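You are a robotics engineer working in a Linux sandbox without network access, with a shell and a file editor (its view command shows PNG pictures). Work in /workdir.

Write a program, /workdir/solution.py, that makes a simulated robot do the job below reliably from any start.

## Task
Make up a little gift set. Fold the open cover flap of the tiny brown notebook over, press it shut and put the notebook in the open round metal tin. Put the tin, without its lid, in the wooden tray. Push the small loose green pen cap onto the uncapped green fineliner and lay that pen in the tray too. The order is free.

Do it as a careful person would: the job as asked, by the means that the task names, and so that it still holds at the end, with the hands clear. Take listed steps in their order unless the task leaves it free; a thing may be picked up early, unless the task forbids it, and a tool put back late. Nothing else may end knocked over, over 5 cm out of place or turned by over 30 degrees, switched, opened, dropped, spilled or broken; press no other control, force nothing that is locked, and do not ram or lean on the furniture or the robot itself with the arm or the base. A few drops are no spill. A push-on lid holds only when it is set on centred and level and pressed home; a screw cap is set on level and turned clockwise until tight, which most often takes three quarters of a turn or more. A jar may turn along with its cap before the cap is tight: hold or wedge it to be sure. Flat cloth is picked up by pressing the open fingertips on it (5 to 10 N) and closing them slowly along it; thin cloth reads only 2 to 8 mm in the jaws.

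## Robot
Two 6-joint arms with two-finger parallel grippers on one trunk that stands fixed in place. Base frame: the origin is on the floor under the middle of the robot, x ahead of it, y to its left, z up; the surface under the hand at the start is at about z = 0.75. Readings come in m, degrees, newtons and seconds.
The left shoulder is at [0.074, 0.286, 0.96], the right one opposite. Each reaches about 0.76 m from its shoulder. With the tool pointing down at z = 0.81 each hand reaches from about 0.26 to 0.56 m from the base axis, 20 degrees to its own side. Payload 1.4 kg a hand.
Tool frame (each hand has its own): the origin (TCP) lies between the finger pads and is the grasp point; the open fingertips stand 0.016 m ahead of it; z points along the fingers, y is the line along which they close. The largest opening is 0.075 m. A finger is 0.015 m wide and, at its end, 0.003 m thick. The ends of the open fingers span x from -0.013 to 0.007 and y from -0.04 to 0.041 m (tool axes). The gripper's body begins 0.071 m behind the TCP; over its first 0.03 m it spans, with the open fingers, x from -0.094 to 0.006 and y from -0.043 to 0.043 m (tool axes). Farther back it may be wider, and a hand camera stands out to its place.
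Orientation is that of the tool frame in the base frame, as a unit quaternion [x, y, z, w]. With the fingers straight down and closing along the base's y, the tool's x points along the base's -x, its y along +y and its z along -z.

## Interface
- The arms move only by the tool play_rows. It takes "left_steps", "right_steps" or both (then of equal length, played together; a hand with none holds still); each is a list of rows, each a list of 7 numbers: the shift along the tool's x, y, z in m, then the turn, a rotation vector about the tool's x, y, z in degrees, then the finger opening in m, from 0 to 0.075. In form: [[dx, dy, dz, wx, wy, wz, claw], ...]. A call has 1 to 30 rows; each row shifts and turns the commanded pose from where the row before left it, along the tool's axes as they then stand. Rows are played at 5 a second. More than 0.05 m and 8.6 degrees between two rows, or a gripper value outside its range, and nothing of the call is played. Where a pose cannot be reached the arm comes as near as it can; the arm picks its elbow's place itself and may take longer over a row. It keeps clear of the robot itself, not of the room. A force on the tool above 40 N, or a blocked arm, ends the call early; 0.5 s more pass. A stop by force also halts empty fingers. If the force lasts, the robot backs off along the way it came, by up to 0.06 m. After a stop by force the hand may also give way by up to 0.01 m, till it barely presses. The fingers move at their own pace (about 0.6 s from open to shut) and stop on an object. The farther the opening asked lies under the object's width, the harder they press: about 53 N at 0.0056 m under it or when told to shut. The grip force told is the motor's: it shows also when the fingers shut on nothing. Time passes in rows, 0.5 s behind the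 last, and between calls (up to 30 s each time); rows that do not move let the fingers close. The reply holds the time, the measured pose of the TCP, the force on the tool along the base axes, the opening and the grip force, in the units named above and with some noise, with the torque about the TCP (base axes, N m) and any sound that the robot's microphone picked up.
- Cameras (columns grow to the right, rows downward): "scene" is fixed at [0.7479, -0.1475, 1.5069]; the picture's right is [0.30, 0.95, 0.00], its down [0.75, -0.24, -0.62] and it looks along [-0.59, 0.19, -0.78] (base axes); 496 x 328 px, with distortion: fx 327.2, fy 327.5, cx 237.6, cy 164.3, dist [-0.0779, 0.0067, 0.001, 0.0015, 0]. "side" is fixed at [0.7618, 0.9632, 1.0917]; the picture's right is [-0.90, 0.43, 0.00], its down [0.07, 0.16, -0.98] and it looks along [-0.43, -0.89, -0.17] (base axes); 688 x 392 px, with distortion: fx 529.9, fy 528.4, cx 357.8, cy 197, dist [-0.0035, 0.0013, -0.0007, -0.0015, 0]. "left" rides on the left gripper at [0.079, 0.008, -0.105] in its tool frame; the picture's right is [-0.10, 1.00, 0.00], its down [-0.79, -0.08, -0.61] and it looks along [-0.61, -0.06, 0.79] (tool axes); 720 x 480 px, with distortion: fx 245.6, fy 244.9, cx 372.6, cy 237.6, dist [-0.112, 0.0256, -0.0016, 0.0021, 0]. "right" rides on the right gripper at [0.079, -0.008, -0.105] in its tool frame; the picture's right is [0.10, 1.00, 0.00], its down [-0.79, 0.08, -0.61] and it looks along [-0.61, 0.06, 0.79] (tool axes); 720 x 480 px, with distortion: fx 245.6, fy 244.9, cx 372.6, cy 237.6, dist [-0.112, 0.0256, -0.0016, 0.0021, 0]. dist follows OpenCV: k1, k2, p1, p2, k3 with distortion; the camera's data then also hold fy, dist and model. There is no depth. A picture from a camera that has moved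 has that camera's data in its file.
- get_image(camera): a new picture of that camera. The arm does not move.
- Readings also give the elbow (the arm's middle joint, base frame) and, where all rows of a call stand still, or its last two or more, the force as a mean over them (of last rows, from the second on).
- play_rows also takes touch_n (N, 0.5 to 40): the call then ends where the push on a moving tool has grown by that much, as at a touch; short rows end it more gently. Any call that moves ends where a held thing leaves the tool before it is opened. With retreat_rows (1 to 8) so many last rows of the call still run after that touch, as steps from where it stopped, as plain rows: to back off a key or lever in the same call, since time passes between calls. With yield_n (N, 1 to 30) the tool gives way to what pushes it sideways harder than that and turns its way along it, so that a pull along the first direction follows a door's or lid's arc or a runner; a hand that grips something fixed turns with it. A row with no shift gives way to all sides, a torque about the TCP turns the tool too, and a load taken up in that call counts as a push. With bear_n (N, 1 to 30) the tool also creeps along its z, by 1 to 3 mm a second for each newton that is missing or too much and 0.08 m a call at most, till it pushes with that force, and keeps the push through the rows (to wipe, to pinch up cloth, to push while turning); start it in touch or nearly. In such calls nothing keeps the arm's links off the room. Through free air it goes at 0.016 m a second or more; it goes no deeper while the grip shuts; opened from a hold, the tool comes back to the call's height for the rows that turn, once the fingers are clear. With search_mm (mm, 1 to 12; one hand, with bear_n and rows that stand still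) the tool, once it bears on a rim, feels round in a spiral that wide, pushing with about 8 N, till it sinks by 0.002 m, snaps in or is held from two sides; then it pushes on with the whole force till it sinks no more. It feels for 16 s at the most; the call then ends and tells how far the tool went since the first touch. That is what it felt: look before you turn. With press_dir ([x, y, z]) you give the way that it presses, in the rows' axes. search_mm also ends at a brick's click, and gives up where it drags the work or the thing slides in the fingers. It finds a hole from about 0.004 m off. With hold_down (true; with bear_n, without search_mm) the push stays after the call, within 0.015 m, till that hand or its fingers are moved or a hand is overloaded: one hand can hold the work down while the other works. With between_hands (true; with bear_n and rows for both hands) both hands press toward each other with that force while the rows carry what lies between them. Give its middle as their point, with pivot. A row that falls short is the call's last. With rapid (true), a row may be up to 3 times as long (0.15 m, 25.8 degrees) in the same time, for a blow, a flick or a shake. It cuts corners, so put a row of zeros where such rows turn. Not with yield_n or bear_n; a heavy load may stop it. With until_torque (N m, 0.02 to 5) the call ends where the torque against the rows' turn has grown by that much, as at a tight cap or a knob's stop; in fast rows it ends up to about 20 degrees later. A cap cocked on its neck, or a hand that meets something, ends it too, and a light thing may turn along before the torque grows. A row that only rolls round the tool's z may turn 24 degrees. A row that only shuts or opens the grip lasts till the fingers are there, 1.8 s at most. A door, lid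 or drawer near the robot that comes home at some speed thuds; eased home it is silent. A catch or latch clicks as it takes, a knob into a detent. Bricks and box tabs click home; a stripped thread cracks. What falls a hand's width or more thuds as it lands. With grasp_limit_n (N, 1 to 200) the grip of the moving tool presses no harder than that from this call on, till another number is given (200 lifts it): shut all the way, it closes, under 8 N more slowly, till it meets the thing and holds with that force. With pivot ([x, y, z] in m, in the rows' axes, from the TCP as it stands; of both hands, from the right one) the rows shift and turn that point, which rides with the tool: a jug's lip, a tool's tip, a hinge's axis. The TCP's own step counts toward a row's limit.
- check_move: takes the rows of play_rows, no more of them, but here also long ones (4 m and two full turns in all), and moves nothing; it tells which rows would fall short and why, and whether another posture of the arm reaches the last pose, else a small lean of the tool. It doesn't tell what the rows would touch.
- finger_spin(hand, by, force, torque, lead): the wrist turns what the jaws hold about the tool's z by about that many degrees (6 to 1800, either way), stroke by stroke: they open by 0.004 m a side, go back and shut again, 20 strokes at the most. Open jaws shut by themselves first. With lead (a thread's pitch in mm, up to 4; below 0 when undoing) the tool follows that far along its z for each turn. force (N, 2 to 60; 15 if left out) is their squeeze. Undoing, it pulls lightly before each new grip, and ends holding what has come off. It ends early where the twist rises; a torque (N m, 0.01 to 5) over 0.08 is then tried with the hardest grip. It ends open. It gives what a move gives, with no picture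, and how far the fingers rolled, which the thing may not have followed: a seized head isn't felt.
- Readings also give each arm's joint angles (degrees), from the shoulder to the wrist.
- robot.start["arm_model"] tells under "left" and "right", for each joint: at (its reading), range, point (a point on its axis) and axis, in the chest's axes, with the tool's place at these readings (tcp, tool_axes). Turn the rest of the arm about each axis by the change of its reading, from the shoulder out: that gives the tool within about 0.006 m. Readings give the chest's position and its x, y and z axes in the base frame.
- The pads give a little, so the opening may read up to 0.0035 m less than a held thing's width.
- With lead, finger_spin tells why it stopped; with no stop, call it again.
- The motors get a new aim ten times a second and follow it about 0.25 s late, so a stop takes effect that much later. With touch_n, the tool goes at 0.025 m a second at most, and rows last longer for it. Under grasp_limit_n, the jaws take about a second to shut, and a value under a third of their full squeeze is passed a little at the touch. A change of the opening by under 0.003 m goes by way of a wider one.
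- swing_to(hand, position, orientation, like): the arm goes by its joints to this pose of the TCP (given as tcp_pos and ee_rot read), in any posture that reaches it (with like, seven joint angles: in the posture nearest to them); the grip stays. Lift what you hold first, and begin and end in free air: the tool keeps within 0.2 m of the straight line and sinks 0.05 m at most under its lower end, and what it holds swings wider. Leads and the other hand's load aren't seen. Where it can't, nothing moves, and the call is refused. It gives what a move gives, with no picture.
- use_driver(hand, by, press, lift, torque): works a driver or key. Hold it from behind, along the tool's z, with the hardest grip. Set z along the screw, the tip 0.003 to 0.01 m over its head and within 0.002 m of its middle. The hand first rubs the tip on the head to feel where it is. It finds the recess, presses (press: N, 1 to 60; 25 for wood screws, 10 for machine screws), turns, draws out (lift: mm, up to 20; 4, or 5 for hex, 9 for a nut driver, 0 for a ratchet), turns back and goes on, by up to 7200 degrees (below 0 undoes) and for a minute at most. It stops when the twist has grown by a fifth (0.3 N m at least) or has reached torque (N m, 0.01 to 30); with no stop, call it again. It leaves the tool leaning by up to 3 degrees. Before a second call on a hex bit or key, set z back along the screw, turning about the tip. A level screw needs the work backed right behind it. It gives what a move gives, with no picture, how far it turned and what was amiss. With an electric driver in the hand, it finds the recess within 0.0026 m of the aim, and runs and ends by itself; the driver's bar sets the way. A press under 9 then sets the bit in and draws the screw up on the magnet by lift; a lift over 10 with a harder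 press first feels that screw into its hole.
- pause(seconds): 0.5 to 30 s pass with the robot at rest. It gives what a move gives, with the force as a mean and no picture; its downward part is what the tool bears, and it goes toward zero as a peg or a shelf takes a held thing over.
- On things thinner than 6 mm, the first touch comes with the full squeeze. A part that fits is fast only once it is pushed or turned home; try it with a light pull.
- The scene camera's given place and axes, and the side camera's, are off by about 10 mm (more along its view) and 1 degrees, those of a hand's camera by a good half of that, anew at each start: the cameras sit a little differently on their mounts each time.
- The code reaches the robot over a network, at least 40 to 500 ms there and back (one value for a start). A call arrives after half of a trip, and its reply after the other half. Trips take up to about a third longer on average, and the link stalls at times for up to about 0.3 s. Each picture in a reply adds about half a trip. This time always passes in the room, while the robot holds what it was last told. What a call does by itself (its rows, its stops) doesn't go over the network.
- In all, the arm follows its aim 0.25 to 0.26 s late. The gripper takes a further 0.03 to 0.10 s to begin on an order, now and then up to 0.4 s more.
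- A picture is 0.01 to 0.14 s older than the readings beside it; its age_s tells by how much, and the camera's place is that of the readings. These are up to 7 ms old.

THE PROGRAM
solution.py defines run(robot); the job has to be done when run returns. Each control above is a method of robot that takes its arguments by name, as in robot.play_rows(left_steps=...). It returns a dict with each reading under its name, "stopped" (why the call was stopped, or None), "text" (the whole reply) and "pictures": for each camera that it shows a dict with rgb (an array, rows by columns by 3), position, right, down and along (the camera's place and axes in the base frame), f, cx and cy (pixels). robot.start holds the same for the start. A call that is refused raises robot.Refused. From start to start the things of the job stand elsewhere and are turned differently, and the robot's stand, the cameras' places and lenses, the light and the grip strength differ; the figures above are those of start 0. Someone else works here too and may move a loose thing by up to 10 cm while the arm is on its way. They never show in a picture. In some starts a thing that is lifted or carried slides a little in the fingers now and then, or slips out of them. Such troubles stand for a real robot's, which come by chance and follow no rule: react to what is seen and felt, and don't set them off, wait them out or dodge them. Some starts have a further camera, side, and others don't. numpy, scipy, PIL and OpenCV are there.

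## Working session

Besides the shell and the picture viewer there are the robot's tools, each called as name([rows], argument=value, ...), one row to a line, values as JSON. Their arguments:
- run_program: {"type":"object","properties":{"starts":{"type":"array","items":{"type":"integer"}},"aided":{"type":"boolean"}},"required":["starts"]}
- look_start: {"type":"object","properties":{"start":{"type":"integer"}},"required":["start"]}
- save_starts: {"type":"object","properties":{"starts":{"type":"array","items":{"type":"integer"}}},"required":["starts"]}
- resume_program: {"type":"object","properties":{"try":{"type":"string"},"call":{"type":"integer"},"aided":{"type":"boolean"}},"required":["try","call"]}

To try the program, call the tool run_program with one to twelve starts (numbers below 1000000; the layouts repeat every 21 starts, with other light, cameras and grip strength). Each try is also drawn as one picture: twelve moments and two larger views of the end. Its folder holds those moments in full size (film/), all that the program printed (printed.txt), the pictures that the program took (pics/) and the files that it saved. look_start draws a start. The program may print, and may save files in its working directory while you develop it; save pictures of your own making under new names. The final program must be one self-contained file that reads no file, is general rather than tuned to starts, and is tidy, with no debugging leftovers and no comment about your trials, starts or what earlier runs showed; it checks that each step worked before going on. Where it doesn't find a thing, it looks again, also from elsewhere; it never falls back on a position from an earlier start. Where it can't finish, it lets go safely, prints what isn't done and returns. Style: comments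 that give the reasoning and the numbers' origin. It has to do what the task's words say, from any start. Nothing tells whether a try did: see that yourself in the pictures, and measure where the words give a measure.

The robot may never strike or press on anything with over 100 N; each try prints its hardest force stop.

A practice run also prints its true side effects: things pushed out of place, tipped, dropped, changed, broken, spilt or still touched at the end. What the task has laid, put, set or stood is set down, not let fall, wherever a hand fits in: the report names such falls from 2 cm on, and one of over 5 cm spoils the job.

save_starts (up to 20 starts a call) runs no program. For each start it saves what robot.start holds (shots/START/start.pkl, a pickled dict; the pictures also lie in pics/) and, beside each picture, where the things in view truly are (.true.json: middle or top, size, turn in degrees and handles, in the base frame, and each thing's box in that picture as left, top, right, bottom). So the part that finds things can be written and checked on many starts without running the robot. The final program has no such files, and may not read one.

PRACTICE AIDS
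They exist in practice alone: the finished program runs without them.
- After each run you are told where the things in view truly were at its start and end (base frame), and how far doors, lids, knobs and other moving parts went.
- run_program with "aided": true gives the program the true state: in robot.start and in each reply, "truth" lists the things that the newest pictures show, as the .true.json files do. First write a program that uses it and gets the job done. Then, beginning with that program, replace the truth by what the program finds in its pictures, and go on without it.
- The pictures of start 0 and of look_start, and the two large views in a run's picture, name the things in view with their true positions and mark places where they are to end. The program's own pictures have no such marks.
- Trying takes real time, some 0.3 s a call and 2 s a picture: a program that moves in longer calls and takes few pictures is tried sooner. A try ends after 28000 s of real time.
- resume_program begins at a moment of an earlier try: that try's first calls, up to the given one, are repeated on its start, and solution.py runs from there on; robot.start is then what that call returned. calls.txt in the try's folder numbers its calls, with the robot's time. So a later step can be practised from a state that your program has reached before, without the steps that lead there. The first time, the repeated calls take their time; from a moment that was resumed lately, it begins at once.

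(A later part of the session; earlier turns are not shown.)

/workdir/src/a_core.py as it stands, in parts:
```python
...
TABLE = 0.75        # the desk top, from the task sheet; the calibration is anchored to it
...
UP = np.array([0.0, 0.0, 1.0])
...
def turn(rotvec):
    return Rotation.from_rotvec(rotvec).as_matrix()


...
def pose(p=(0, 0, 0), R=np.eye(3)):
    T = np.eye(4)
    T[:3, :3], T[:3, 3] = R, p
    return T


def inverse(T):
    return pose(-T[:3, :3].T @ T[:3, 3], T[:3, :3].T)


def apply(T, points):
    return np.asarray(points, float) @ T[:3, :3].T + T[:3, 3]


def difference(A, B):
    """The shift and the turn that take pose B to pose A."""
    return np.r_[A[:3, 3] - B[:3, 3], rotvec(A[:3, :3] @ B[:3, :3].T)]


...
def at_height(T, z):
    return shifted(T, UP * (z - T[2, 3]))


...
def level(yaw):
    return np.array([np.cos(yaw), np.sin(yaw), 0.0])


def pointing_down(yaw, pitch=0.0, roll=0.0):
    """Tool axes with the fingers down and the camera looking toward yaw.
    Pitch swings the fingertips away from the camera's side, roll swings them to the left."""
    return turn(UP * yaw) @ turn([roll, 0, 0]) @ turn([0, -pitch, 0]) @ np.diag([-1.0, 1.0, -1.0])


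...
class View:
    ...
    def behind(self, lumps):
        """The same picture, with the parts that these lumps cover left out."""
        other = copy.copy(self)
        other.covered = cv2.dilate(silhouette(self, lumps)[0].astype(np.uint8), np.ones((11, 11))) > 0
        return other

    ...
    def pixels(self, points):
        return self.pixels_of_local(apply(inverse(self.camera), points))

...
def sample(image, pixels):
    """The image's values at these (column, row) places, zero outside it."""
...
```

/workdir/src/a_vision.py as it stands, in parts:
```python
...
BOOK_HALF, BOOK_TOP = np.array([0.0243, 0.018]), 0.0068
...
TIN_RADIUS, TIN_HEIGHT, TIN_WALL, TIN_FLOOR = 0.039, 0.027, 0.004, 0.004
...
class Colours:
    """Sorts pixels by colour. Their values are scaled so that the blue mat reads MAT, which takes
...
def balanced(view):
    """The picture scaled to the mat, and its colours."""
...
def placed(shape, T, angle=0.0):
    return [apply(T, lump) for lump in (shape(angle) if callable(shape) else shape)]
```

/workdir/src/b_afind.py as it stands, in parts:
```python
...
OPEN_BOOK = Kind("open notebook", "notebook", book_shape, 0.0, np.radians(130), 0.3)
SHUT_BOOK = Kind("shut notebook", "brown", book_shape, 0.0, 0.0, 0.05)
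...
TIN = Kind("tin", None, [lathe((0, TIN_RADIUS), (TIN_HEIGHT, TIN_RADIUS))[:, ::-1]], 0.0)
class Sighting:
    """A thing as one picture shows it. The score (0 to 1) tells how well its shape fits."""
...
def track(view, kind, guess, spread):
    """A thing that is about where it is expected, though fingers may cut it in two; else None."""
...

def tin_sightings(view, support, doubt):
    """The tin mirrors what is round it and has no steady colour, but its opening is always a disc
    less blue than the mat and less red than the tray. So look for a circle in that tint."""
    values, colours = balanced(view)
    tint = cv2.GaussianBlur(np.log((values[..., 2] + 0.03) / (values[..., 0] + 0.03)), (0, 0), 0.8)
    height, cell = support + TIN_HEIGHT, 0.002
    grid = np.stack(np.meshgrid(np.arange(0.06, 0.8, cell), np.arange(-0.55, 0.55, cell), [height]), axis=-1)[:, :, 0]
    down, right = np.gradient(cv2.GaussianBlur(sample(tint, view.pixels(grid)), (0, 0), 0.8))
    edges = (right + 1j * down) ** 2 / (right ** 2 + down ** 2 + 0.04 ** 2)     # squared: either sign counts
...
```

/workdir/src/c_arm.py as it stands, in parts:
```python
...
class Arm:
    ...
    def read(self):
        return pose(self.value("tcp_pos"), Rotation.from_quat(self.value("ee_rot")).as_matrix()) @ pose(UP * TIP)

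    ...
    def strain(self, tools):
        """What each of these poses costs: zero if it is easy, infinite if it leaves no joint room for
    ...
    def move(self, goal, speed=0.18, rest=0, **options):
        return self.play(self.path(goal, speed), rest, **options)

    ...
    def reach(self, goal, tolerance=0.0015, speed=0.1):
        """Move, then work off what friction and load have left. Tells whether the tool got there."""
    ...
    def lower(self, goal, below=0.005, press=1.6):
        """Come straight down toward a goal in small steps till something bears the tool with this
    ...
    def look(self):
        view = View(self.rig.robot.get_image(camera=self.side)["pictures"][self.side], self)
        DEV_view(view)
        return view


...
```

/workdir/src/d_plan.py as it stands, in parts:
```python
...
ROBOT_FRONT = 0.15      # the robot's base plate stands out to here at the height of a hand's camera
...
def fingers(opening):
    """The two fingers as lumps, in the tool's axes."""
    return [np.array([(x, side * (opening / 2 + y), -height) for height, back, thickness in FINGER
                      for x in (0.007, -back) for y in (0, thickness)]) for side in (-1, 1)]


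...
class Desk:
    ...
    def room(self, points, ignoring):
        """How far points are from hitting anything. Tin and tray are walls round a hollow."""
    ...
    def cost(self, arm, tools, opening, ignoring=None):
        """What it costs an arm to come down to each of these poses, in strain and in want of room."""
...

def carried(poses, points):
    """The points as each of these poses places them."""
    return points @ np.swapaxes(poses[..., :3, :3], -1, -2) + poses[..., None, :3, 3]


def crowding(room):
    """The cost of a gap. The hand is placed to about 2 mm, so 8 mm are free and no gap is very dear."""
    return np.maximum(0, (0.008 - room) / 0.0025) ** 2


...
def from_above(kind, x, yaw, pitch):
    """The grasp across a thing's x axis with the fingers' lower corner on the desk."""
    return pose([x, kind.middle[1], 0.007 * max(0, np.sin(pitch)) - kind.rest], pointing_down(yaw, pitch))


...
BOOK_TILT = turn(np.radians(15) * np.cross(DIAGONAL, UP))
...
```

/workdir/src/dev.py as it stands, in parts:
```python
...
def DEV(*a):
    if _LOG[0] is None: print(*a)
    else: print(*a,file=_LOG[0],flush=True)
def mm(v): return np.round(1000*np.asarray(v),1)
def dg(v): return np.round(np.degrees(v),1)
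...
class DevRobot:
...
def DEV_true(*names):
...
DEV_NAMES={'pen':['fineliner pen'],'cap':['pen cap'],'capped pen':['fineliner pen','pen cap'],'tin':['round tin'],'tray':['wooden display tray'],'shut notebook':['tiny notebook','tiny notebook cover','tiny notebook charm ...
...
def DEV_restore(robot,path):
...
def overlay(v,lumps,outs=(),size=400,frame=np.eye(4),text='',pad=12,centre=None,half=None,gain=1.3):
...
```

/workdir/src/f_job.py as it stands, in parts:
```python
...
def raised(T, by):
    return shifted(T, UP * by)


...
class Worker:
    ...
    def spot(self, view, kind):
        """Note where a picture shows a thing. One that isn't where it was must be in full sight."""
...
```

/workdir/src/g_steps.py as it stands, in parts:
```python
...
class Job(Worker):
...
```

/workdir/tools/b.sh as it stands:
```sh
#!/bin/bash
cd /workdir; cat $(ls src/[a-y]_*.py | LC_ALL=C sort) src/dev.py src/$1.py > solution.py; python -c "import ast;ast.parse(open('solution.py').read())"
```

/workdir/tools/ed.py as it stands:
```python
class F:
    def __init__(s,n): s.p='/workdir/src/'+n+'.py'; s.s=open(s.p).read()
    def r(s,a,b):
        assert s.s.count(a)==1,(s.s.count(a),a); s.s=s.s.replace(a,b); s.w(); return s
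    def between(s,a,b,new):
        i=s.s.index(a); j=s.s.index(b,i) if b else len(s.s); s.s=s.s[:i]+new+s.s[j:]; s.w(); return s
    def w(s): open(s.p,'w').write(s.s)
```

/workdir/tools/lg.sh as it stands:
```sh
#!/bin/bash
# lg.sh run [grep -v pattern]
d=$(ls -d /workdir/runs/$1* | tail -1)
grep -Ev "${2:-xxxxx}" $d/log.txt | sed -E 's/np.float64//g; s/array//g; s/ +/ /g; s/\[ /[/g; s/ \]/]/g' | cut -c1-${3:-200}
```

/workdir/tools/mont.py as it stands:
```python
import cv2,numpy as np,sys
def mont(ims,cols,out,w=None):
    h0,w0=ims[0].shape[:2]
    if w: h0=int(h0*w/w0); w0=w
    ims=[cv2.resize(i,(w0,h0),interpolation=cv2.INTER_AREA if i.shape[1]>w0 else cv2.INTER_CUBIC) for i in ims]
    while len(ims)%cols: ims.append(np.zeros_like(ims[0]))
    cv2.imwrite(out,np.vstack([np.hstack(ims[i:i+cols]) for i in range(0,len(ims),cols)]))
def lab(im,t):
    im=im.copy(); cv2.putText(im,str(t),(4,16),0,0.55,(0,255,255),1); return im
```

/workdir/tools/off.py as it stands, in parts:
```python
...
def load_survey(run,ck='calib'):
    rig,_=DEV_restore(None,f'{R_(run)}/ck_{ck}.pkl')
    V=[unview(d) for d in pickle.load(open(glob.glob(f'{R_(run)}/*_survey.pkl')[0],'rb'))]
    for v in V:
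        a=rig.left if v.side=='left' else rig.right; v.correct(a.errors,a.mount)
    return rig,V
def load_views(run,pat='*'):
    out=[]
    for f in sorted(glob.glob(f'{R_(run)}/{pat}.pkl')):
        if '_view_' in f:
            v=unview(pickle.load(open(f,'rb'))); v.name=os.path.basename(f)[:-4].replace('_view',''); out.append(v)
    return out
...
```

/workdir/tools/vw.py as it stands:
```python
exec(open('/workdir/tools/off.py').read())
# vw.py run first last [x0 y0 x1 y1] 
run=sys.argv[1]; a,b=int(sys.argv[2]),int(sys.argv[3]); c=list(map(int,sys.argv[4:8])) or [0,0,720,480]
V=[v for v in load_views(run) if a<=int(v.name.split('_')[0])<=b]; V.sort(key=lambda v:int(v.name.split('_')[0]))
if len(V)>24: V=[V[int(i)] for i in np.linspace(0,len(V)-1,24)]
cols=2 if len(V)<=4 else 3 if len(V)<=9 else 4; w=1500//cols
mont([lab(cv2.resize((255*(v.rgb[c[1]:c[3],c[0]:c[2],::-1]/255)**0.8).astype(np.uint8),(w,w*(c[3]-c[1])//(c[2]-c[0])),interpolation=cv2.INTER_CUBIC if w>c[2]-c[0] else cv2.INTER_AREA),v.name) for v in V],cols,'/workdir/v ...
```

```bash
cd /workdir && tools/lg.sh 016_start11 'nudge|dq|calib' 130 | head -22; tools/lg.sh 016_start3 'nudge|dq|calib|lower|fit\[' 135 | sed -n '/^take shut/,/Trace/p' | head -29
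```

```text
{'open notebook': ([513.9, -146.8, 764.4]), 'tin': ([412. , -47.9, 763.5]), 'tray': ([616.2, 110.2, 759.]), 'pen': ([420.9, 77. , 
fold right [inf inf 0.2 0.6 1.4 2.6 4. inf inf inf inf inf inf inf]
 fit[45] right open notebook [517.3 -135.7 746.7] yaw -1.0 tilt [0. 0.] par 2345.2 sc 0.9 0.98
 spot[45] open notebook [517.1 -146.7 761.1] yaw -1.0 sc 0.90 0.98 moved [3.2 0. -3.3]
[47 113.9] fold right p [517.2 -177.8 770.9] err [-2.3 -1.7 -1.5] [0.1 0.6 0.] lag [-3.2 -2.1 -5.4] F [6.2 -1.2 -1.8] w 0.0 45.9
[48 115.6] fold right p [517.6 -153.1 770.3] err [-2.3 -1. -2.2] [-0.2 0.5 0.1] lag [-3.1 -1.4 -5.6] F [2.1 -0.2 -1.6] w 0.0 45.6
[49 116.8] fold right p [519.2 -142.7 770.2] err [-0.9 -0.7 -1.3] [0.1 -0. -0.] lag [-4.3 -1.5 -8.2] F [-0.6 -0.8 -1.4] w 0.0 45.9
[50 118.4] fold right p [519.9 -135.1 767.5] err [-0.4 -1.2 -0.] [-0.1 0.2 -0.1] lag [0.8 -1.1 4.4] F [-9.9 -3.2 1.9] w 0.0 46.0
[51 120.1] fold right p [520.1 -131.3 764.1] err [-0.3 -1.5 0.5] [0.1 0. 0.1] lag [1. -1.2 4.8] F [-0.9 -0.3 0.3] w 0.0 46.6
[52 121.1] lower right p [521.3 -129.6 761.7] err [1. 0.2 4.9] [-0.3 -0.2 -0.3] lag [0.4 -1.3 4.9] F [-4.5 -2.6 1.1] w 0.0 45.9
[53 122.0] lower right p [520.2 -129.2 758.4] err [-0.2 0.5 1.6] [-0.1 -0.1 0.1] lag [3.2 -0.2 6.2] F [2.6 1.2 1.6] w 0.0 45.6
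[54 122.9] lower right p [519.1 -128.7 756.2] err [-1.3 1.1 -0.6] [-0.1 -0.1 0.1] lag [2. 0.5 6.6] F [-1.6 -0.9 1.3] w 0.0 45.9
[55 123.8] lower right p [517.5 -129.7 752.3] err [-2.9 0.1 -4.5] [-0.2 0.4 0.1] lag [-1.3 0.5 5.] F [-4.8 -2.2 1.7] w 0.0 45.7
[56 124.7] lower right p [518.1 -130.1 752.1] err [-2.2 -0.3 -4.7] [-0.4 1. 0.1] lag [-2.9 -0.1 7.2] F [-8.3 -2.4 2.] w 0.0 46.5
[57 125.7] lower right p [518.4 -130.1 752.2] err [-1.9 -0.4 -4.6] [0.2 0.6 0.] lag [-4.3 -0.4 9.7] F [4.2 2.4 4.9] w 0.0 46.4
[58 126.6] lower right p [518.3 -130.1 751.9] err [-2. -0.4 -4.9] [0.2 0.6 0.] lag [-6. -0.6 11.8] F [0.4 0.8 3.9] w 0.0 45.8
[59 127.5] lower right p [518.6 -130.8 751.6] err [-1.7 -1.1 -5.2] [0.2 0.3 -0.1] lag [-7.6 -0.7 13.9] F [-4.1 -1.5 5.4] w 0.0 46.
 spot[62] open notebook NOT SEEN
 fit[62] right shut notebook [530.4 -130.6 750.2] yaw -3.8 tilt [0. 0.] par 5.8 sc 0.35 0.94
 spot[62] shut notebook NOT SEEN
 spot[64] open notebook NOT SEEN
 fit[64] right shut notebook [533.6 -132.2 749.7] yaw -2.4 tilt [0. 0.] par -1.2 sc 0.29 0.92
take shut notebook right cost 2.56 at [-2.1 0. 0.] pitch -0.0
 spot[65] shut notebook [356.8 -69.3 755.6] yaw 0.3 sc 0.95 0.95 moved [-1.9 -0.1 2.2]
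 spot[67] shut notebook [357.2 -69.5 754.8] yaw 0.4 sc 0.95 0.95 moved [0.4 -0.2 1.4]
[76 160.0] gripped right p [354.5 -70.1 749.5] err [-0.6 -0.6 -0.5] [-0.3 0.1 0.1] lag [-3.6 -2.5 8.3] F [-1.9 -2.3 4.3] w 37.2 5.9
 TRUE notebook [370 -74 791] y-89.0 t0 f0.788 cover -0.0 charm -70.0
 load at [355.7 -70.1 792.5]
 slid [-0.4 0.2 -1.8]
put shut notebook cost 2.56 [246.8 41.6 754.] 30.0 roll 0.0
 TRUE notebook [260 40 788] y-60.0 t0 f0.786 cover -0.0 charm -70.0
 load at [245.4 41.7 791.2]
 slid [-0.1 0.4 -2.5]
 spot[80] tin NOT SEEN
[83 171.0] way right p [248.3 37.5 773.9] err [-1.2 -2.2 -1.5] [-0.6 0.5 -0.2] lag [-0.5 1.3 4.1] F [-0.3 -1.1 1.6] w 37.0 6.5
 TRUE notebook [264 37 775] y-61.0 t15 f0.765 cover -0.0 charm -52.2 tin [263 35 764] y101.0 t0 f0.75
[85 173.2] way right p [240.1 38.7 771.3] err [-0.4 -1.9 -2.1] [-0.5 0.3 -0.3] lag [-1. -2.8 -5.7] F [2.3 3. -1.4] w 37.0 6.5
 TRUE notebook [256 38 772] y-61.0 t15 f0.762 cover -0.0 charm -70.0 tin [261 35 764] y100.0 t0 f0.75
[87 175.6] way right p [237.8 41.6 764.6] err [-2.6 1. -1.4] [-0.1 0.4 0.1] lag [-1.7 1.6 1.9] F [-3. -5.6 0.4] w 37.0 6.9
 TRUE notebook [255 42 765] y-60.0 t0 f0.762 cover -0.0 charm -70.0 tin [258 36 764] y100.0 t0 f0.75
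[94 183.2] down right p [241. 39.7 756.7] err [0.5 -0.9 2.7] [-0.2 0.1 -0.2] lag [-4.3 -0.7 9.5] F [-2.8 -3. 4.3] w 37.0 6.2
 TRUE notebook [257 40 759] y-60.0 t5 f0.754 cover -0.0 charm -52.2
 spot[99] shut notebook [244. 47.6 761.5] yaw 33.4 sc 0.94 0.96 moved [0.7 6.5 4.1]
 TRUE notebook [257 44 759] y-57.0 t5 f0.754 cover 0.3 charm -58.0
[109 201.3] pressed right p [243.6 47.7 764.5] err [0.6 0.2 3.7] [0.1 -0.1 -0.1] lag [1.7 4.4 16.8] F [1.7 2.2 5.9] w 0.0 36.5
 spot[112] tin [249. 45.2 761.1] yaw 0.0 sc 0.79 1.00 moved [-1.3 3.9 -2.4]
 spot[112] shut notebook [243.5 48.3 760.1] yaw 33.9 sc 0.95 1.00 moved [-0.5 0.7 2.7]
 TRUE notebook [257 44 759] y-57.0 t5 f0.754 cover 0.0 charm -53.8 tin [261 42 764] y102.0 t0 f0.75
CHECKPOINT book call 112 t 204.5
take tin left cost 0.0 at [9.6 -35.7 15.] pitch -0.0
 spot[115] tin NOT SEEN
```

```bash
cd /workdir && python tools/vw.py 016_start3 72 106 180 20 560 290
```

```text
(no output)
```

View /workdir/v/a.png

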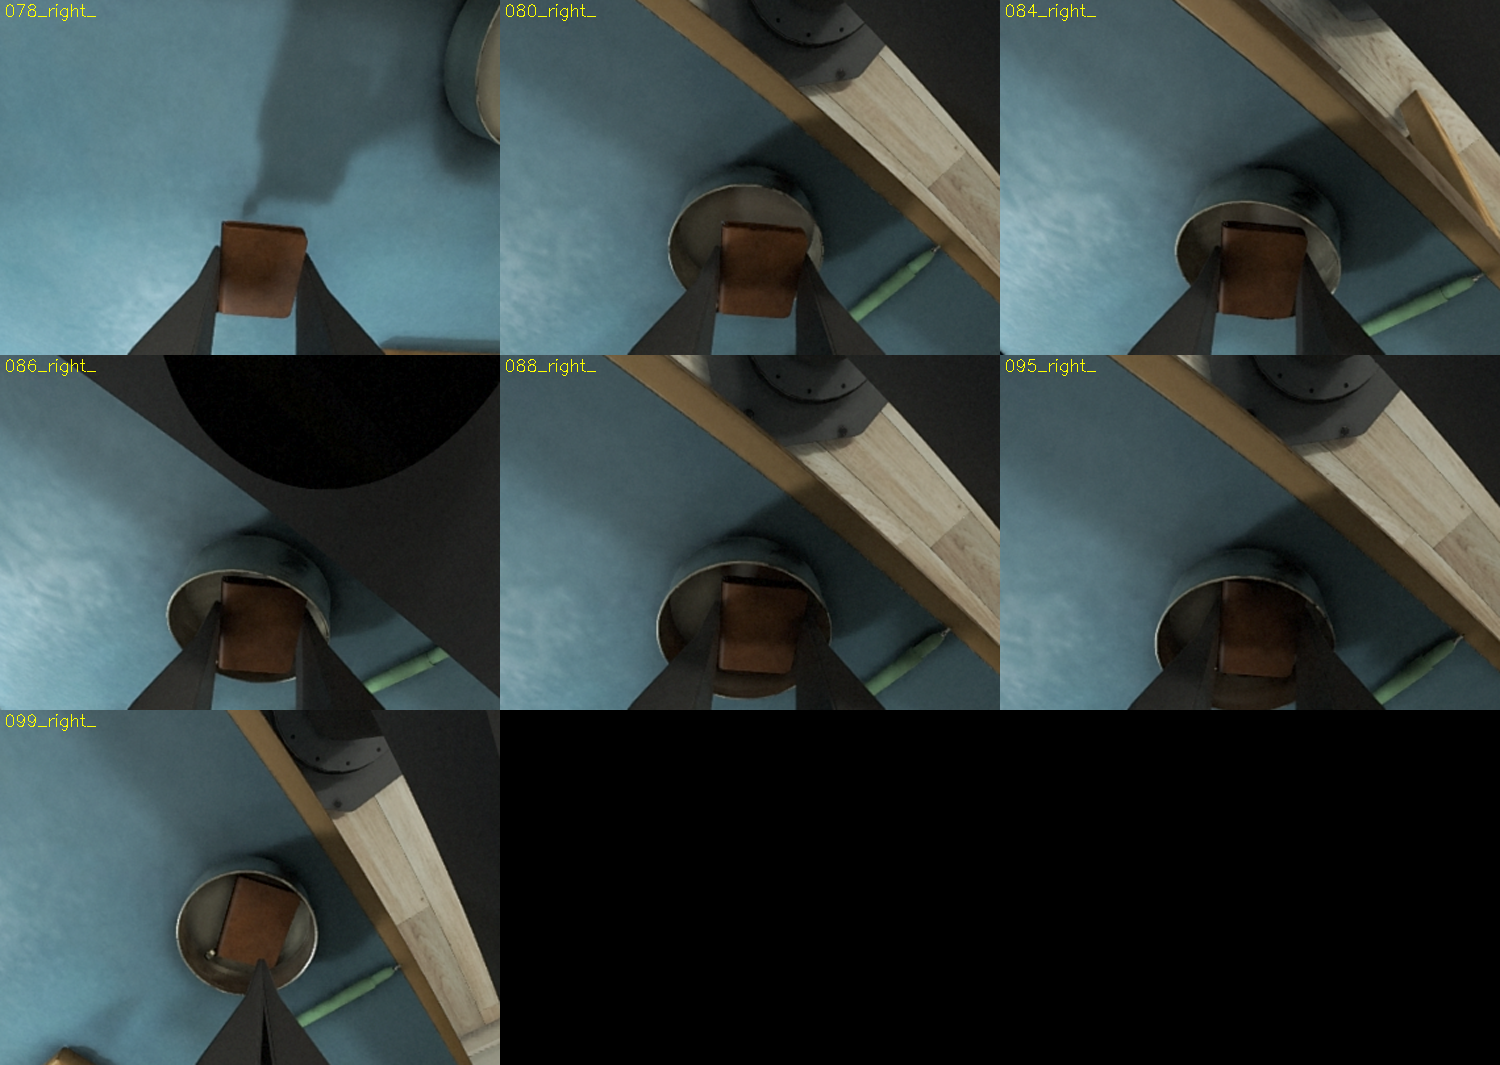

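```bash
cd /workdir && cat > src/e10.py <<'E'
def run(robot):
    robot=DevRobot(robot); rig,desk=DEV_restore(robot,'/workdir/runs/016_start11/ck_calib.pkl'); job=Job(rig,desk)
    a=rig.right; a.opening=0.0
    at=lambda y,z,lean: desk.poses[OPEN_BOOK]@pose([0,y,z],turn([np.radians(lean),0,0])@pointing_down(0,np.radians(10)))@pose([-0.003,0,0])
    S=STROKE
    a.move(raised(at(*S[0]),0.05),rest=1); job.spot(a.look(),OPEN_BOOK); a.reach(at(*S[0]),0.002)
    for s in S[1:]:
        a.move(at(*s),0.03); DEV(s,mm(apply(inverse(desk.poses[OPEN_BOOK]),a.pose[:3,3]))); a.look(); DEV_true(*DEV_NAMES['open notebook'])
    DEV(a.lower(at_height(at(*S[-1]),TABLE+BOOK_TOP),press=5)); a.look(); DEV_true(*DEV_NAMES['open notebook'])
STROKE=[(-0.058,0.024,25),(-0.040,0.024,25),(-0.028,0.026,10),(-0.020,0.028,-5),(-0.012,0.025,-20),(-0.004,0.019,-20),(0.001,0.013,-10)]
E
tools/b.sh e10
```

```text
(no output)
```

resume_program(try="016_start11", call=43, aided=true)

```text
start 11: the program ran to its end; ended at 109 s after 21 calls; force stops 0; side effects: spare book cover is still touched; picture: runs/017_start11/film.png
truly, at the start (base frame, m): tiny notebook cover middle [0.52, -0.163, 0.764], turned to 131.4 degrees (shut 0.0, open 180.0); tiny notebook middle [0.52, -0.134, 0.753], turned -90.0 degrees; round tin middle [0.416, -0.046, 0.764], turned -53.0 degrees; wooden display tray middle [0.618, 0.114, 0.759], turned -112.0 degrees; fineliner pen middle [0.419, 0.08, 0.755], turned -90.0 degrees; pen cap middle [0.491, 0.141, 0.756], turned -45.0 degrees; eighth tiny notebook leaf middle [0.52, -0.134, 0.756], turned to 0.0 degrees (shut 0.0, open 180.0)
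truly, at the end (base frame, m): tiny notebook cover middle [0.522, -0.126, 0.757], turned to -0.0 degrees (shut 0.0, open 180.0); tiny notebook middle [0.522, -0.126, 0.752], turned -90.0 degrees; round tin middle [0.416, -0.046, 0.764], turned -53.0 degrees; wooden display tray middle [0.618, 0.114, 0.759], turned -112.0 degrees; fineliner pen middle [0.419, 0.08, 0.755], turned -90.0 degrees; eighth tiny notebook leaf middle [0.521, -0.127, 0.755], turned to -0.0 degrees (shut 0.0, open 180.0); tiny notebook charm middle [0.552, -0.149, 0.755], turned to 0.8 degrees (shut -70.0, open 70.0); pen cap middle [0.725, -0.256, 0.756], turned -123.0 degrees; pen cap middle [0.728, -0.275, 0.756], turned -134.0 degrees; fineliner pen middle [0.734, -0.297, 0.755], turned 45.0 degrees; pen cap middle [0.491, 0.141, 0.756], turned -45.0 degrees; pen cap middle [0.733, -0.316, 0.756], turned -150.0 degrees; fineliner pen middle [0.772, -0.287, 0.755], turned -123.0 degrees; eighth tiny sketchbook leaf middle [0.704, -0.387, 0.756], turned to 1.2 degrees (shut 0.0, open 180.0); tiny sketchbook middle [0.705, -0.386, 0.753], turned -89.0 degrees; eleventh tiny sketchbook leaf middle [0.704, -0.387, 0.758], turned to 4.7 degrees (shut 0.0, open 180.0)
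truly, parts that move: tiny notebook cover turns from 0 (shut) to 180 (open) degrees: 131.4 at the start, -0 to 131.4 on the way, -0 at the end; eighth tiny notebook leaf turns from 0 (shut) to 180 (open) degrees: 0 at the start, 0 to 0 on the way, -0 at the end; tiny notebook charm turns from -70 (shut) to 70 (open) degrees: 0 at the start, 0 to 0.9 on the way, 0.8 at the end; thirteenth tiny sketchbook leaf turns from 0 (shut) to 180 (open) degrees: 111 at the start, 111 to 111 on the way, 111 at the end; twelfth tiny sketchbook leaf turns from 0 (shut) to 180 (open) degrees: 6.8 at the start, 6.8 to 6.8 on the way, 6.8 at the end; eleventh tiny sketchbook leaf turns from 0 (shut) to 180 (open) degrees: 4.7 at the start, 4.7 to 4.7 on the way, 4.7 at the end; tenth tiny sketchbook leaf turns from 0 (shut) to 180 (open) degrees: 3.2 at the start, 3.2 to 3.2 on the way, 3.2 at the end; ninth tiny sketchbook leaf turns from 0 (shut) to 180 (open) degrees: 2.2 at the start, 2.2 to 2.2 on the way, 2.2 at the end
```

```bash
cd /workdir && grep CHECK runs/016_start11/log.txt; tools/lg.sh 017 'nudge|dq|calib|lower|fit\[' 135
```

```text
CHECKPOINT calib call 43 t 87.7
CHECKPOINT fold call 90 t 186.8
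 spot[45] open notebook [516.5 -147.4 761.8] yaw -0.4 sc 0.92 0.98 moved [2.6 -0.6 -2.6]
(-0.04, 0.024, 25) [2.1 -41.7 24.6]
 TRUE notebook [521 -131 753] y-91.0 t0 f0.75 cover 130.1
(-0.028, 0.026, 10) [3.4 -28.6 28.]
 TRUE notebook [522 -126 753] y-90.0 t0 f0.75 cover 112.6
(-0.02, 0.028, -5) [3.2 -20.7 29.6]
 TRUE notebook [522 -126 753] y-90.0 t0 f0.75 cover 93.9
(-0.012, 0.025, -20) [3. -12.9 26.1]
 TRUE notebook [522 -126 753] y-90.0 t0 f0.75 cover 73.1
(-0.004, 0.019, -20) [2.7 -5.6 19.7]
 TRUE notebook [522 -126 753] y-90.0 t0 f0.75 cover 53.5
 call 57 play_rows t 103.9 {'heard': 'thud'}
(0.001, 0.013, -10) [1.3 0.7 12.7]
 TRUE notebook [521 -126 753] y-90.0 t0 f0.75 cover -0.0
0.002236571424875655
 TRUE notebook [522 -126 752] y-90.0 t0 f0.75 cover -0.0
```

```bash
cd /workdir && python - <<'E'
exec(open('tools/ed.py').read())
f=F('b_afind')
f.between("def tin_sightings",None,'''class Rim:
    """Finds the tin. It mirrors what is round it and has no steady colour, but its rolled rim is a
    bright line, and a border in tint: less blue than the mat and less red than the tray."""

    SPOKES = np.array([level(angle) for angle in np.radians(np.arange(0, 360, 5))])

    def __init__(self, view):
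        self.view = view
        values = cv2.GaussianBlur(balanced(view)[0], (0, 0), 0.7) + 0.05
        self.layers = np.dstack([np.log(values[..., 0] + values[..., 1]), np.log(values[..., 2] / values[..., 0]),
                                 ~view.covered]).astype(np.float32)

    def suspects(self, support):
        """Poses at which the picture, laid flat at the rim's height, has a circle of its size."""
        cell = 0.002
        x, y = np.meshgrid(np.arange(0.06, 0.8, cell), np.arange(-0.55, 0.55, cell))
        grid = np.stack([x, y, np.full_like(x, support)], axis=-1)
        flat = cv2.GaussianBlur(sample(self.layers, self.view.pixels(grid + UP * TIN_HEIGHT)), (0, 0), 0.7)
        down, right = np.gradient(flat[..., :2], axis=(0, 1))
        edges = np.mean((right + 1j * down) ** 2 / (right ** 2 + down ** 2 + 0.04 ** 2), axis=2)    # either sign counts
        offsets = cell * (np.arange(-24, 25) + 1j * np.arange(-24, 25)[:, None])
        ring = np.exp(-0.5 * ((np.abs(offsets) - TIN_RADIUS) / cell) ** 2)
        votes = fftconvolve(edges * flat[..., 2], ring / ring.sum() * np.exp(-2j * np.angle(offsets)), "same").real
        for _ in range(3):
            peak = np.unravel_index(votes.argmax(), votes.shape)
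            if votes[peak] > 0.15:
                yield pose(grid[peak])
            votes[np.linalg.norm(grid - grid[peak], axis=2) < 0.012] = 0

    def scores(self, poses):
        """How much of a rim shows at each pose (0 to 1), and what share of it is in sight."""
        pixel = np.linalg.norm(poses[0, :3, 3] - self.view.camera[:3, 3]) / self.view.matrix[0, 0]
        radii = TIN_RADIUS - 0.001 + (0.001 + 2 * pixel) * np.array([-1, 0, 1])      # the rim is 2 mm wide
        points = np.vstack(radii[:, None, None] * self.SPOKES) + UP * TIN_HEIGHT
        found = sample(self.layers, self.view.pixels(carried(poses, points))).reshape(len(poses), 3, -1, 3)
        light, tint, shown = found.transpose(3, 1, 0, 2)
        line = np.tanh(np.maximum(0, light[1] - 0.7 * light[::2].max(axis=0) - 0.3 * light[::2].min(axis=0)) / 0.3)
        border = np.tanh(np.abs(tint[2] - tint[1]) / 0.25)
        shown = shown.min(axis=0) > 0.99
        return np.sum(shown * (line + border) / 2, axis=1) / np.maximum(shown.sum(axis=1), 30), shown.mean(axis=1)

    def settle(self, guess, moves):
        """The best pose near a guess, searched on ever finer grids. Each move is a shift and a turn
        in the tin's own axes, as far as it may go either way; the score pays a little for each."""
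        steps = np.stack(np.meshgrid(*[np.linspace(-1, 1, 9)] * len(moves)), axis=-1).reshape(-1, len(moves))
        best = np.zeros(len(moves))
        for scale in (1, 0.3, 0.1):
            shares = best + scale * steps
            changes = shares @ moves
            poses = np.tile(np.eye(4), (len(shares), 1, 1))
            poses[:, :3, 3], poses[:, :3, :3] = changes[:, :3] + UP * TIN_HEIGHT, turn(changes[:, 3:])
            poses = guess @ poses @ pose(-UP * TIN_HEIGHT)
            scores, in_sight = self.scores(poses)
            pick = np.argmax(scores - 0.03 * np.sum(shares ** 2, axis=1))
            best = shares[pick]
        return Sighting(TIN, self.view, poses[pick], scores[pick], in_sight[pick])


def tin_sightings(view, support, doubt):
    rim, found = Rim(view), []
    for guess in rim.suspects(support):
        ray = apply(guess, UP * TIN_HEIGHT) - view.camera[:3, 3]
        seen = rim.settle(guess, np.c_[[[0.005, 0, 0], [0, 0.005, 0], doubt * ray / ray[2]], np.zeros((3, 3))])
        floor = Colours(sample(view.values, view.pixels(apply(seen.pose, 0.7 * TIN_RADIUS * Rim.SPOKES + UP * TIN_HEIGHT))))
        if seen.score > TIN_SCORE and (floor.mat | floor.green).mean() < 0.2:
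            found.append(seen)
    return sorted(found, key=lambda seen: -seen.score)


TIN_SCORE = 0.2


''')
f=F('d_plan')
f.between("def carried","def crowding","")
f=F('a_core')
f.r("def difference(A",'''def carried(poses, points):
    """The points as each of many poses places them."""
    return points @ np.swapaxes(poses[..., :3, :3], -1, -2) + poses[..., None, :3, 3]


def difference(A''')
E
cat > /tmp/t.py <<'E'
exec(open('/workdir/tools/off.py').read())
ims=[]
for run in ('016_start3','016_start13','016_start11','015_start13'):
    rig,V=load_survey(run); D=DEV_restore(None,f'runs/{run}/ck_calib.pkl')[1]; c=D.poses[TIN][:3,3]
    t=time.time(); good=[];bad=[]
    for v in V:
        for s in tin_sightings(v,TABLE,0.005):
            e=s.pose[:3,3]-c
            (good if np.linalg.norm(e[:2])<0.008 else bad).append([*(1000*e),s.score,s.in_sight])
    good=np.array(good); print(run,round(time.time()-t,1),len(good),good.mean(0).round(2),good.std(0).round(2),'min',np.sort(good[:,3])[:4].round(2),'bad',sorted([(round(float(b[3]),2),int(np.hypot(*b[:2]))) for b in bad])[-6:])
    if run=='016_start11': continue
    o=[]
    for v in load_views(run):
        if int(v.name[:3])<70 or np.linalg.norm(v.tool[:2,3]-c[:2])>0.08 and v.width>0.006: continue
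        cov=placed(fingers(v.width),v.tool)
        if 0.03<v.width<0.04: cov+=placed(book_shape,v.tool@inverse(from_above(SHUT_BOOK,-0.002,0,0)))
        S=tin_sightings(v.behind(cov),TABLE if not 0.002<v.width<0.006 else v.tool[2,3]-0.012,0.005)
        o.append((v.name[:3],[round(float(s.score),2) for s in S],float(mm(S[0].pose[2,3]-TABLE)) if S else None))
        if S and len(o)%2: ims.append(overlay(v,[apply(S[0].pose,TIN.shape[0][20:])],text=f'{v.name} {S[0].score:.2f}',size=250))
    print(*o)
mont(ims[:24],6,'v/a.png')
E
python /tmp/t.py
```

```text
016_start3 3.5 12 [-0.28 -2.97  1.4   0.65  0.85] [2.37 1.49 1.16 0.2  0.19] min [0.33 0.35 0.35 0.49] bad [(0.31, 263), (0.32, 91), (0.34, 294), (0.35, 229), (0.39, 226), (0.56, 10)]
('080', [0.85, 0.26], 1.0) ('084', [0.86, 0.28], 3.1) ('086', [0.67, 0.27], 3.4) ('088', [0.82], 2.5) ('095', [0.65, 0.27], 1.8) ('099', [0.91, 0.47, 0.27], 2.0) ('112', [0.93, 0.28, 0.25], 2.0) ('115', [0.91], 2.7) ('117', [0.92, 0.43], 2.6) ('119', [0.9, 0.44], 2.1) ('121', [0.92, 0.43], 2.9) ('123', [0.92], 2.6) ('125', [0.92, 0.42, 0.24], 2.6) ('127', [0.91, 0.44], 2.4) ('129', [0.91, 0.41, 0.23], 2.9) ('131', [0.9, 0.45], 2.1) ('133', [0.92, 0.44], 3.0)
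016_start13 2.6 10 [1.34 2.58 1.4  0.65 0.91] [0.85 2.05 0.82 0.14 0.16] min [0.43 0.45 0.45 0.67] bad [(0.31, 293), (0.31, 536), (0.35, 30), (0.37, 43), (0.41, 238), (0.61, 10)]
('077', [0.76, 0.33, 0.31], 3.8) ('080', [0.77, 0.28, 0.26], 2.4) ('082', [0.51, 0.25], 4.4) ('084', [0.7, 0.3, 0.25], 1.9) ('092', [0.69, 0.3], 2.9) ('096', [0.82, 0.37, 0.3], 3.5) ('108', [0.88], 3.9) ('111', [0.87, 0.35], 3.4) ('113', [0.87, 0.5], 4.1) ('115', [0.87, 0.43, 0.3], 3.5) ('117', [0.88, 0.31], 4.0) ('119', [0.87, 0.34], 3.8) ('121', [0.86, 0.48], 4.2) ('123', [0.88, 0.35], 3.5) ('125', [0.87, 0.29], 4.1) ('127', [0.88, 0.42, 0.34], 3.4) ('129', [0.88, 0.47], 3.6)
016_start11 2.6 21 [ 0.25 -0.57  1.84  0.62  0.99] [1.84 1.98 1.22 0.16 0.03] min [0.26 0.26 0.41 0.52] bad [(0.3, 284), (0.32, 255), (0.33, 296), (0.34, 171), (0.36, 508), (0.4, 509)]
015_start13 2.5 11 [1.05 1.55 1.5  0.64 0.91] [1.03 2.5  0.85 0.13 0.15] min [0.43 0.45 0.47 0.56] bad [(0.31, 431), (0.31, 534), (0.33, 43), (0.35, 31), (0.42, 237), (0.62, 10)]
('076', [0.77], 3.2) ('089', [0.43], -1.6) ('093', [0.78], 3.4) ('096', [0.8, 0.34, 0.25], 3.8) ('098', [0.8, 0.26], 3.5) ('106', [0.73, 0.27], 41.9) ('109', [0.73], 40.6) ('111', [0.73], 42.0) ('113', [0.72], 37.7) ('115', [0.7], 38.9) ('127', [0.7], 18.8)
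```

View /workdir/v/a.png

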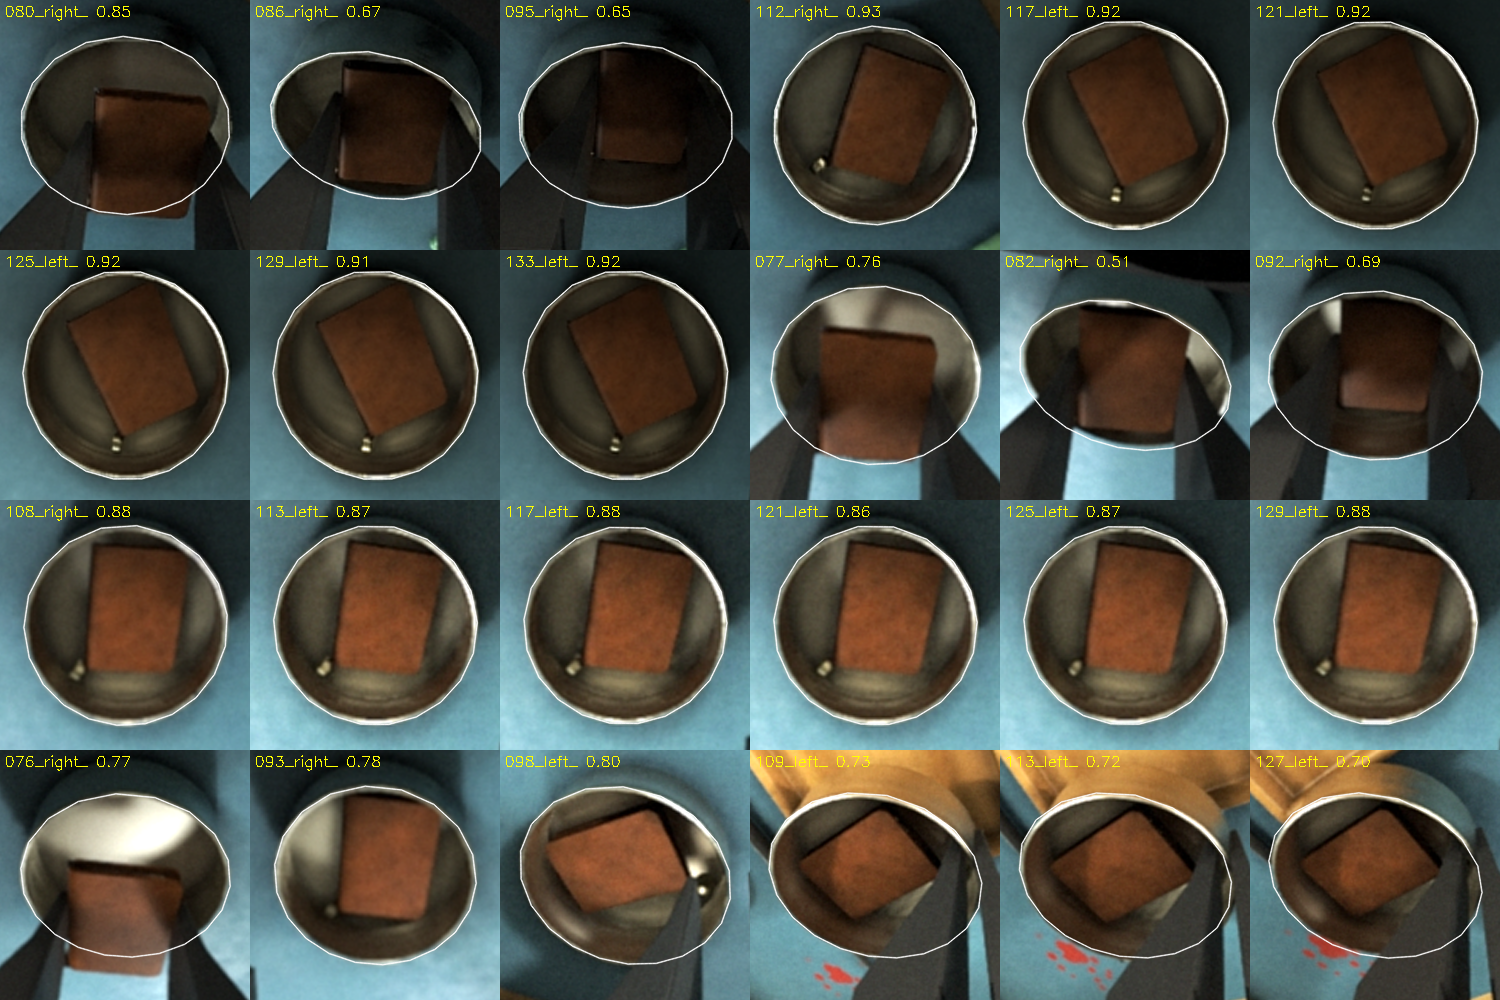

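```bash
cd /workdir && python - <<'E'
exec(open('tools/ed.py').read())
f=F('b_afind')
f.r("TIN_SCORE = 0.2\n\n\n","").r("TIN_SCORE","0.5").r("TIN_RADIUS - 0.001 + (0.001","TIN_RADIUS - 0.0005 + (0.001")
f=F('d_plan')
f.r("        room = np.minimum(room, points[..., 0] - ROBOT_FRONT)\n","        room[points[..., 0] < ROBOT_FRONT] = -np.inf\n")
f.r("ROBOT_FRONT = 0.15      # the robot's base plate stands out to here at the height of a hand's camera","ROBOT_FRONT = 0.155     # 20 mm clear of the robot's base plate, which is level with a hand's camera")
f.r("    return cost + arm.strain(places.poses[:, None] @ pose(R=BOOK_TILT) @ grasps) if kind is SHUT_BOOK else cost","""    if kind is SHUT_BOOK:
        cost += desk.cost(arm, places.poses[:, None] @ pose(UP * 0.03, BOOK_TILT) @ grasps, 0.0, kind)
    return cost""")
f=F('f_job')
f.between("        if arm.load is TIN:\n            seen","        else:\n            seen = track(view.in",'''        if arm.load is TIN:
            x, y, z = arm.grasp[:3, :3].T
            seen = Rim(view.behind(placed(fingers(view.width), view.tool))).settle(
                arm.load_pose, np.array([[*0.008 * x, 0, 0, 0], [*0.008 * z, 0, 0, 0], [0, 0, 0, *0.2 * y]]))
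            DEV("   slid", mm((seen.middle - apply(arm.load_pose, TIN.middle)) @ view.tool[:3, :3]), dg(difference(seen.pose, arm.load_pose)[3:] @ view.tool[:3, :3]), seen.score)
''')
f=F('g_steps')
f.between("# The way of the shut","class Job",'''# The way of the shut fingertips in the notebook's frame: y, z (m) and their lean (degrees). They reach
# under the cover and push it upright. Then they lean over its free edge and come down with it:
# the long lever and the downward rub keep the light notebook from sliding away.
FOLD = [(-0.058, 0.023, 35), (-0.028, 0.023, 30), (-0.019, 0.025, -5), (-0.010, 0.024, -20), (-0.001, 0.019, -20),
        (0.005, 0.014, -10)]


''')
E
tools/b.sh e9
```

```text
(no output)
```

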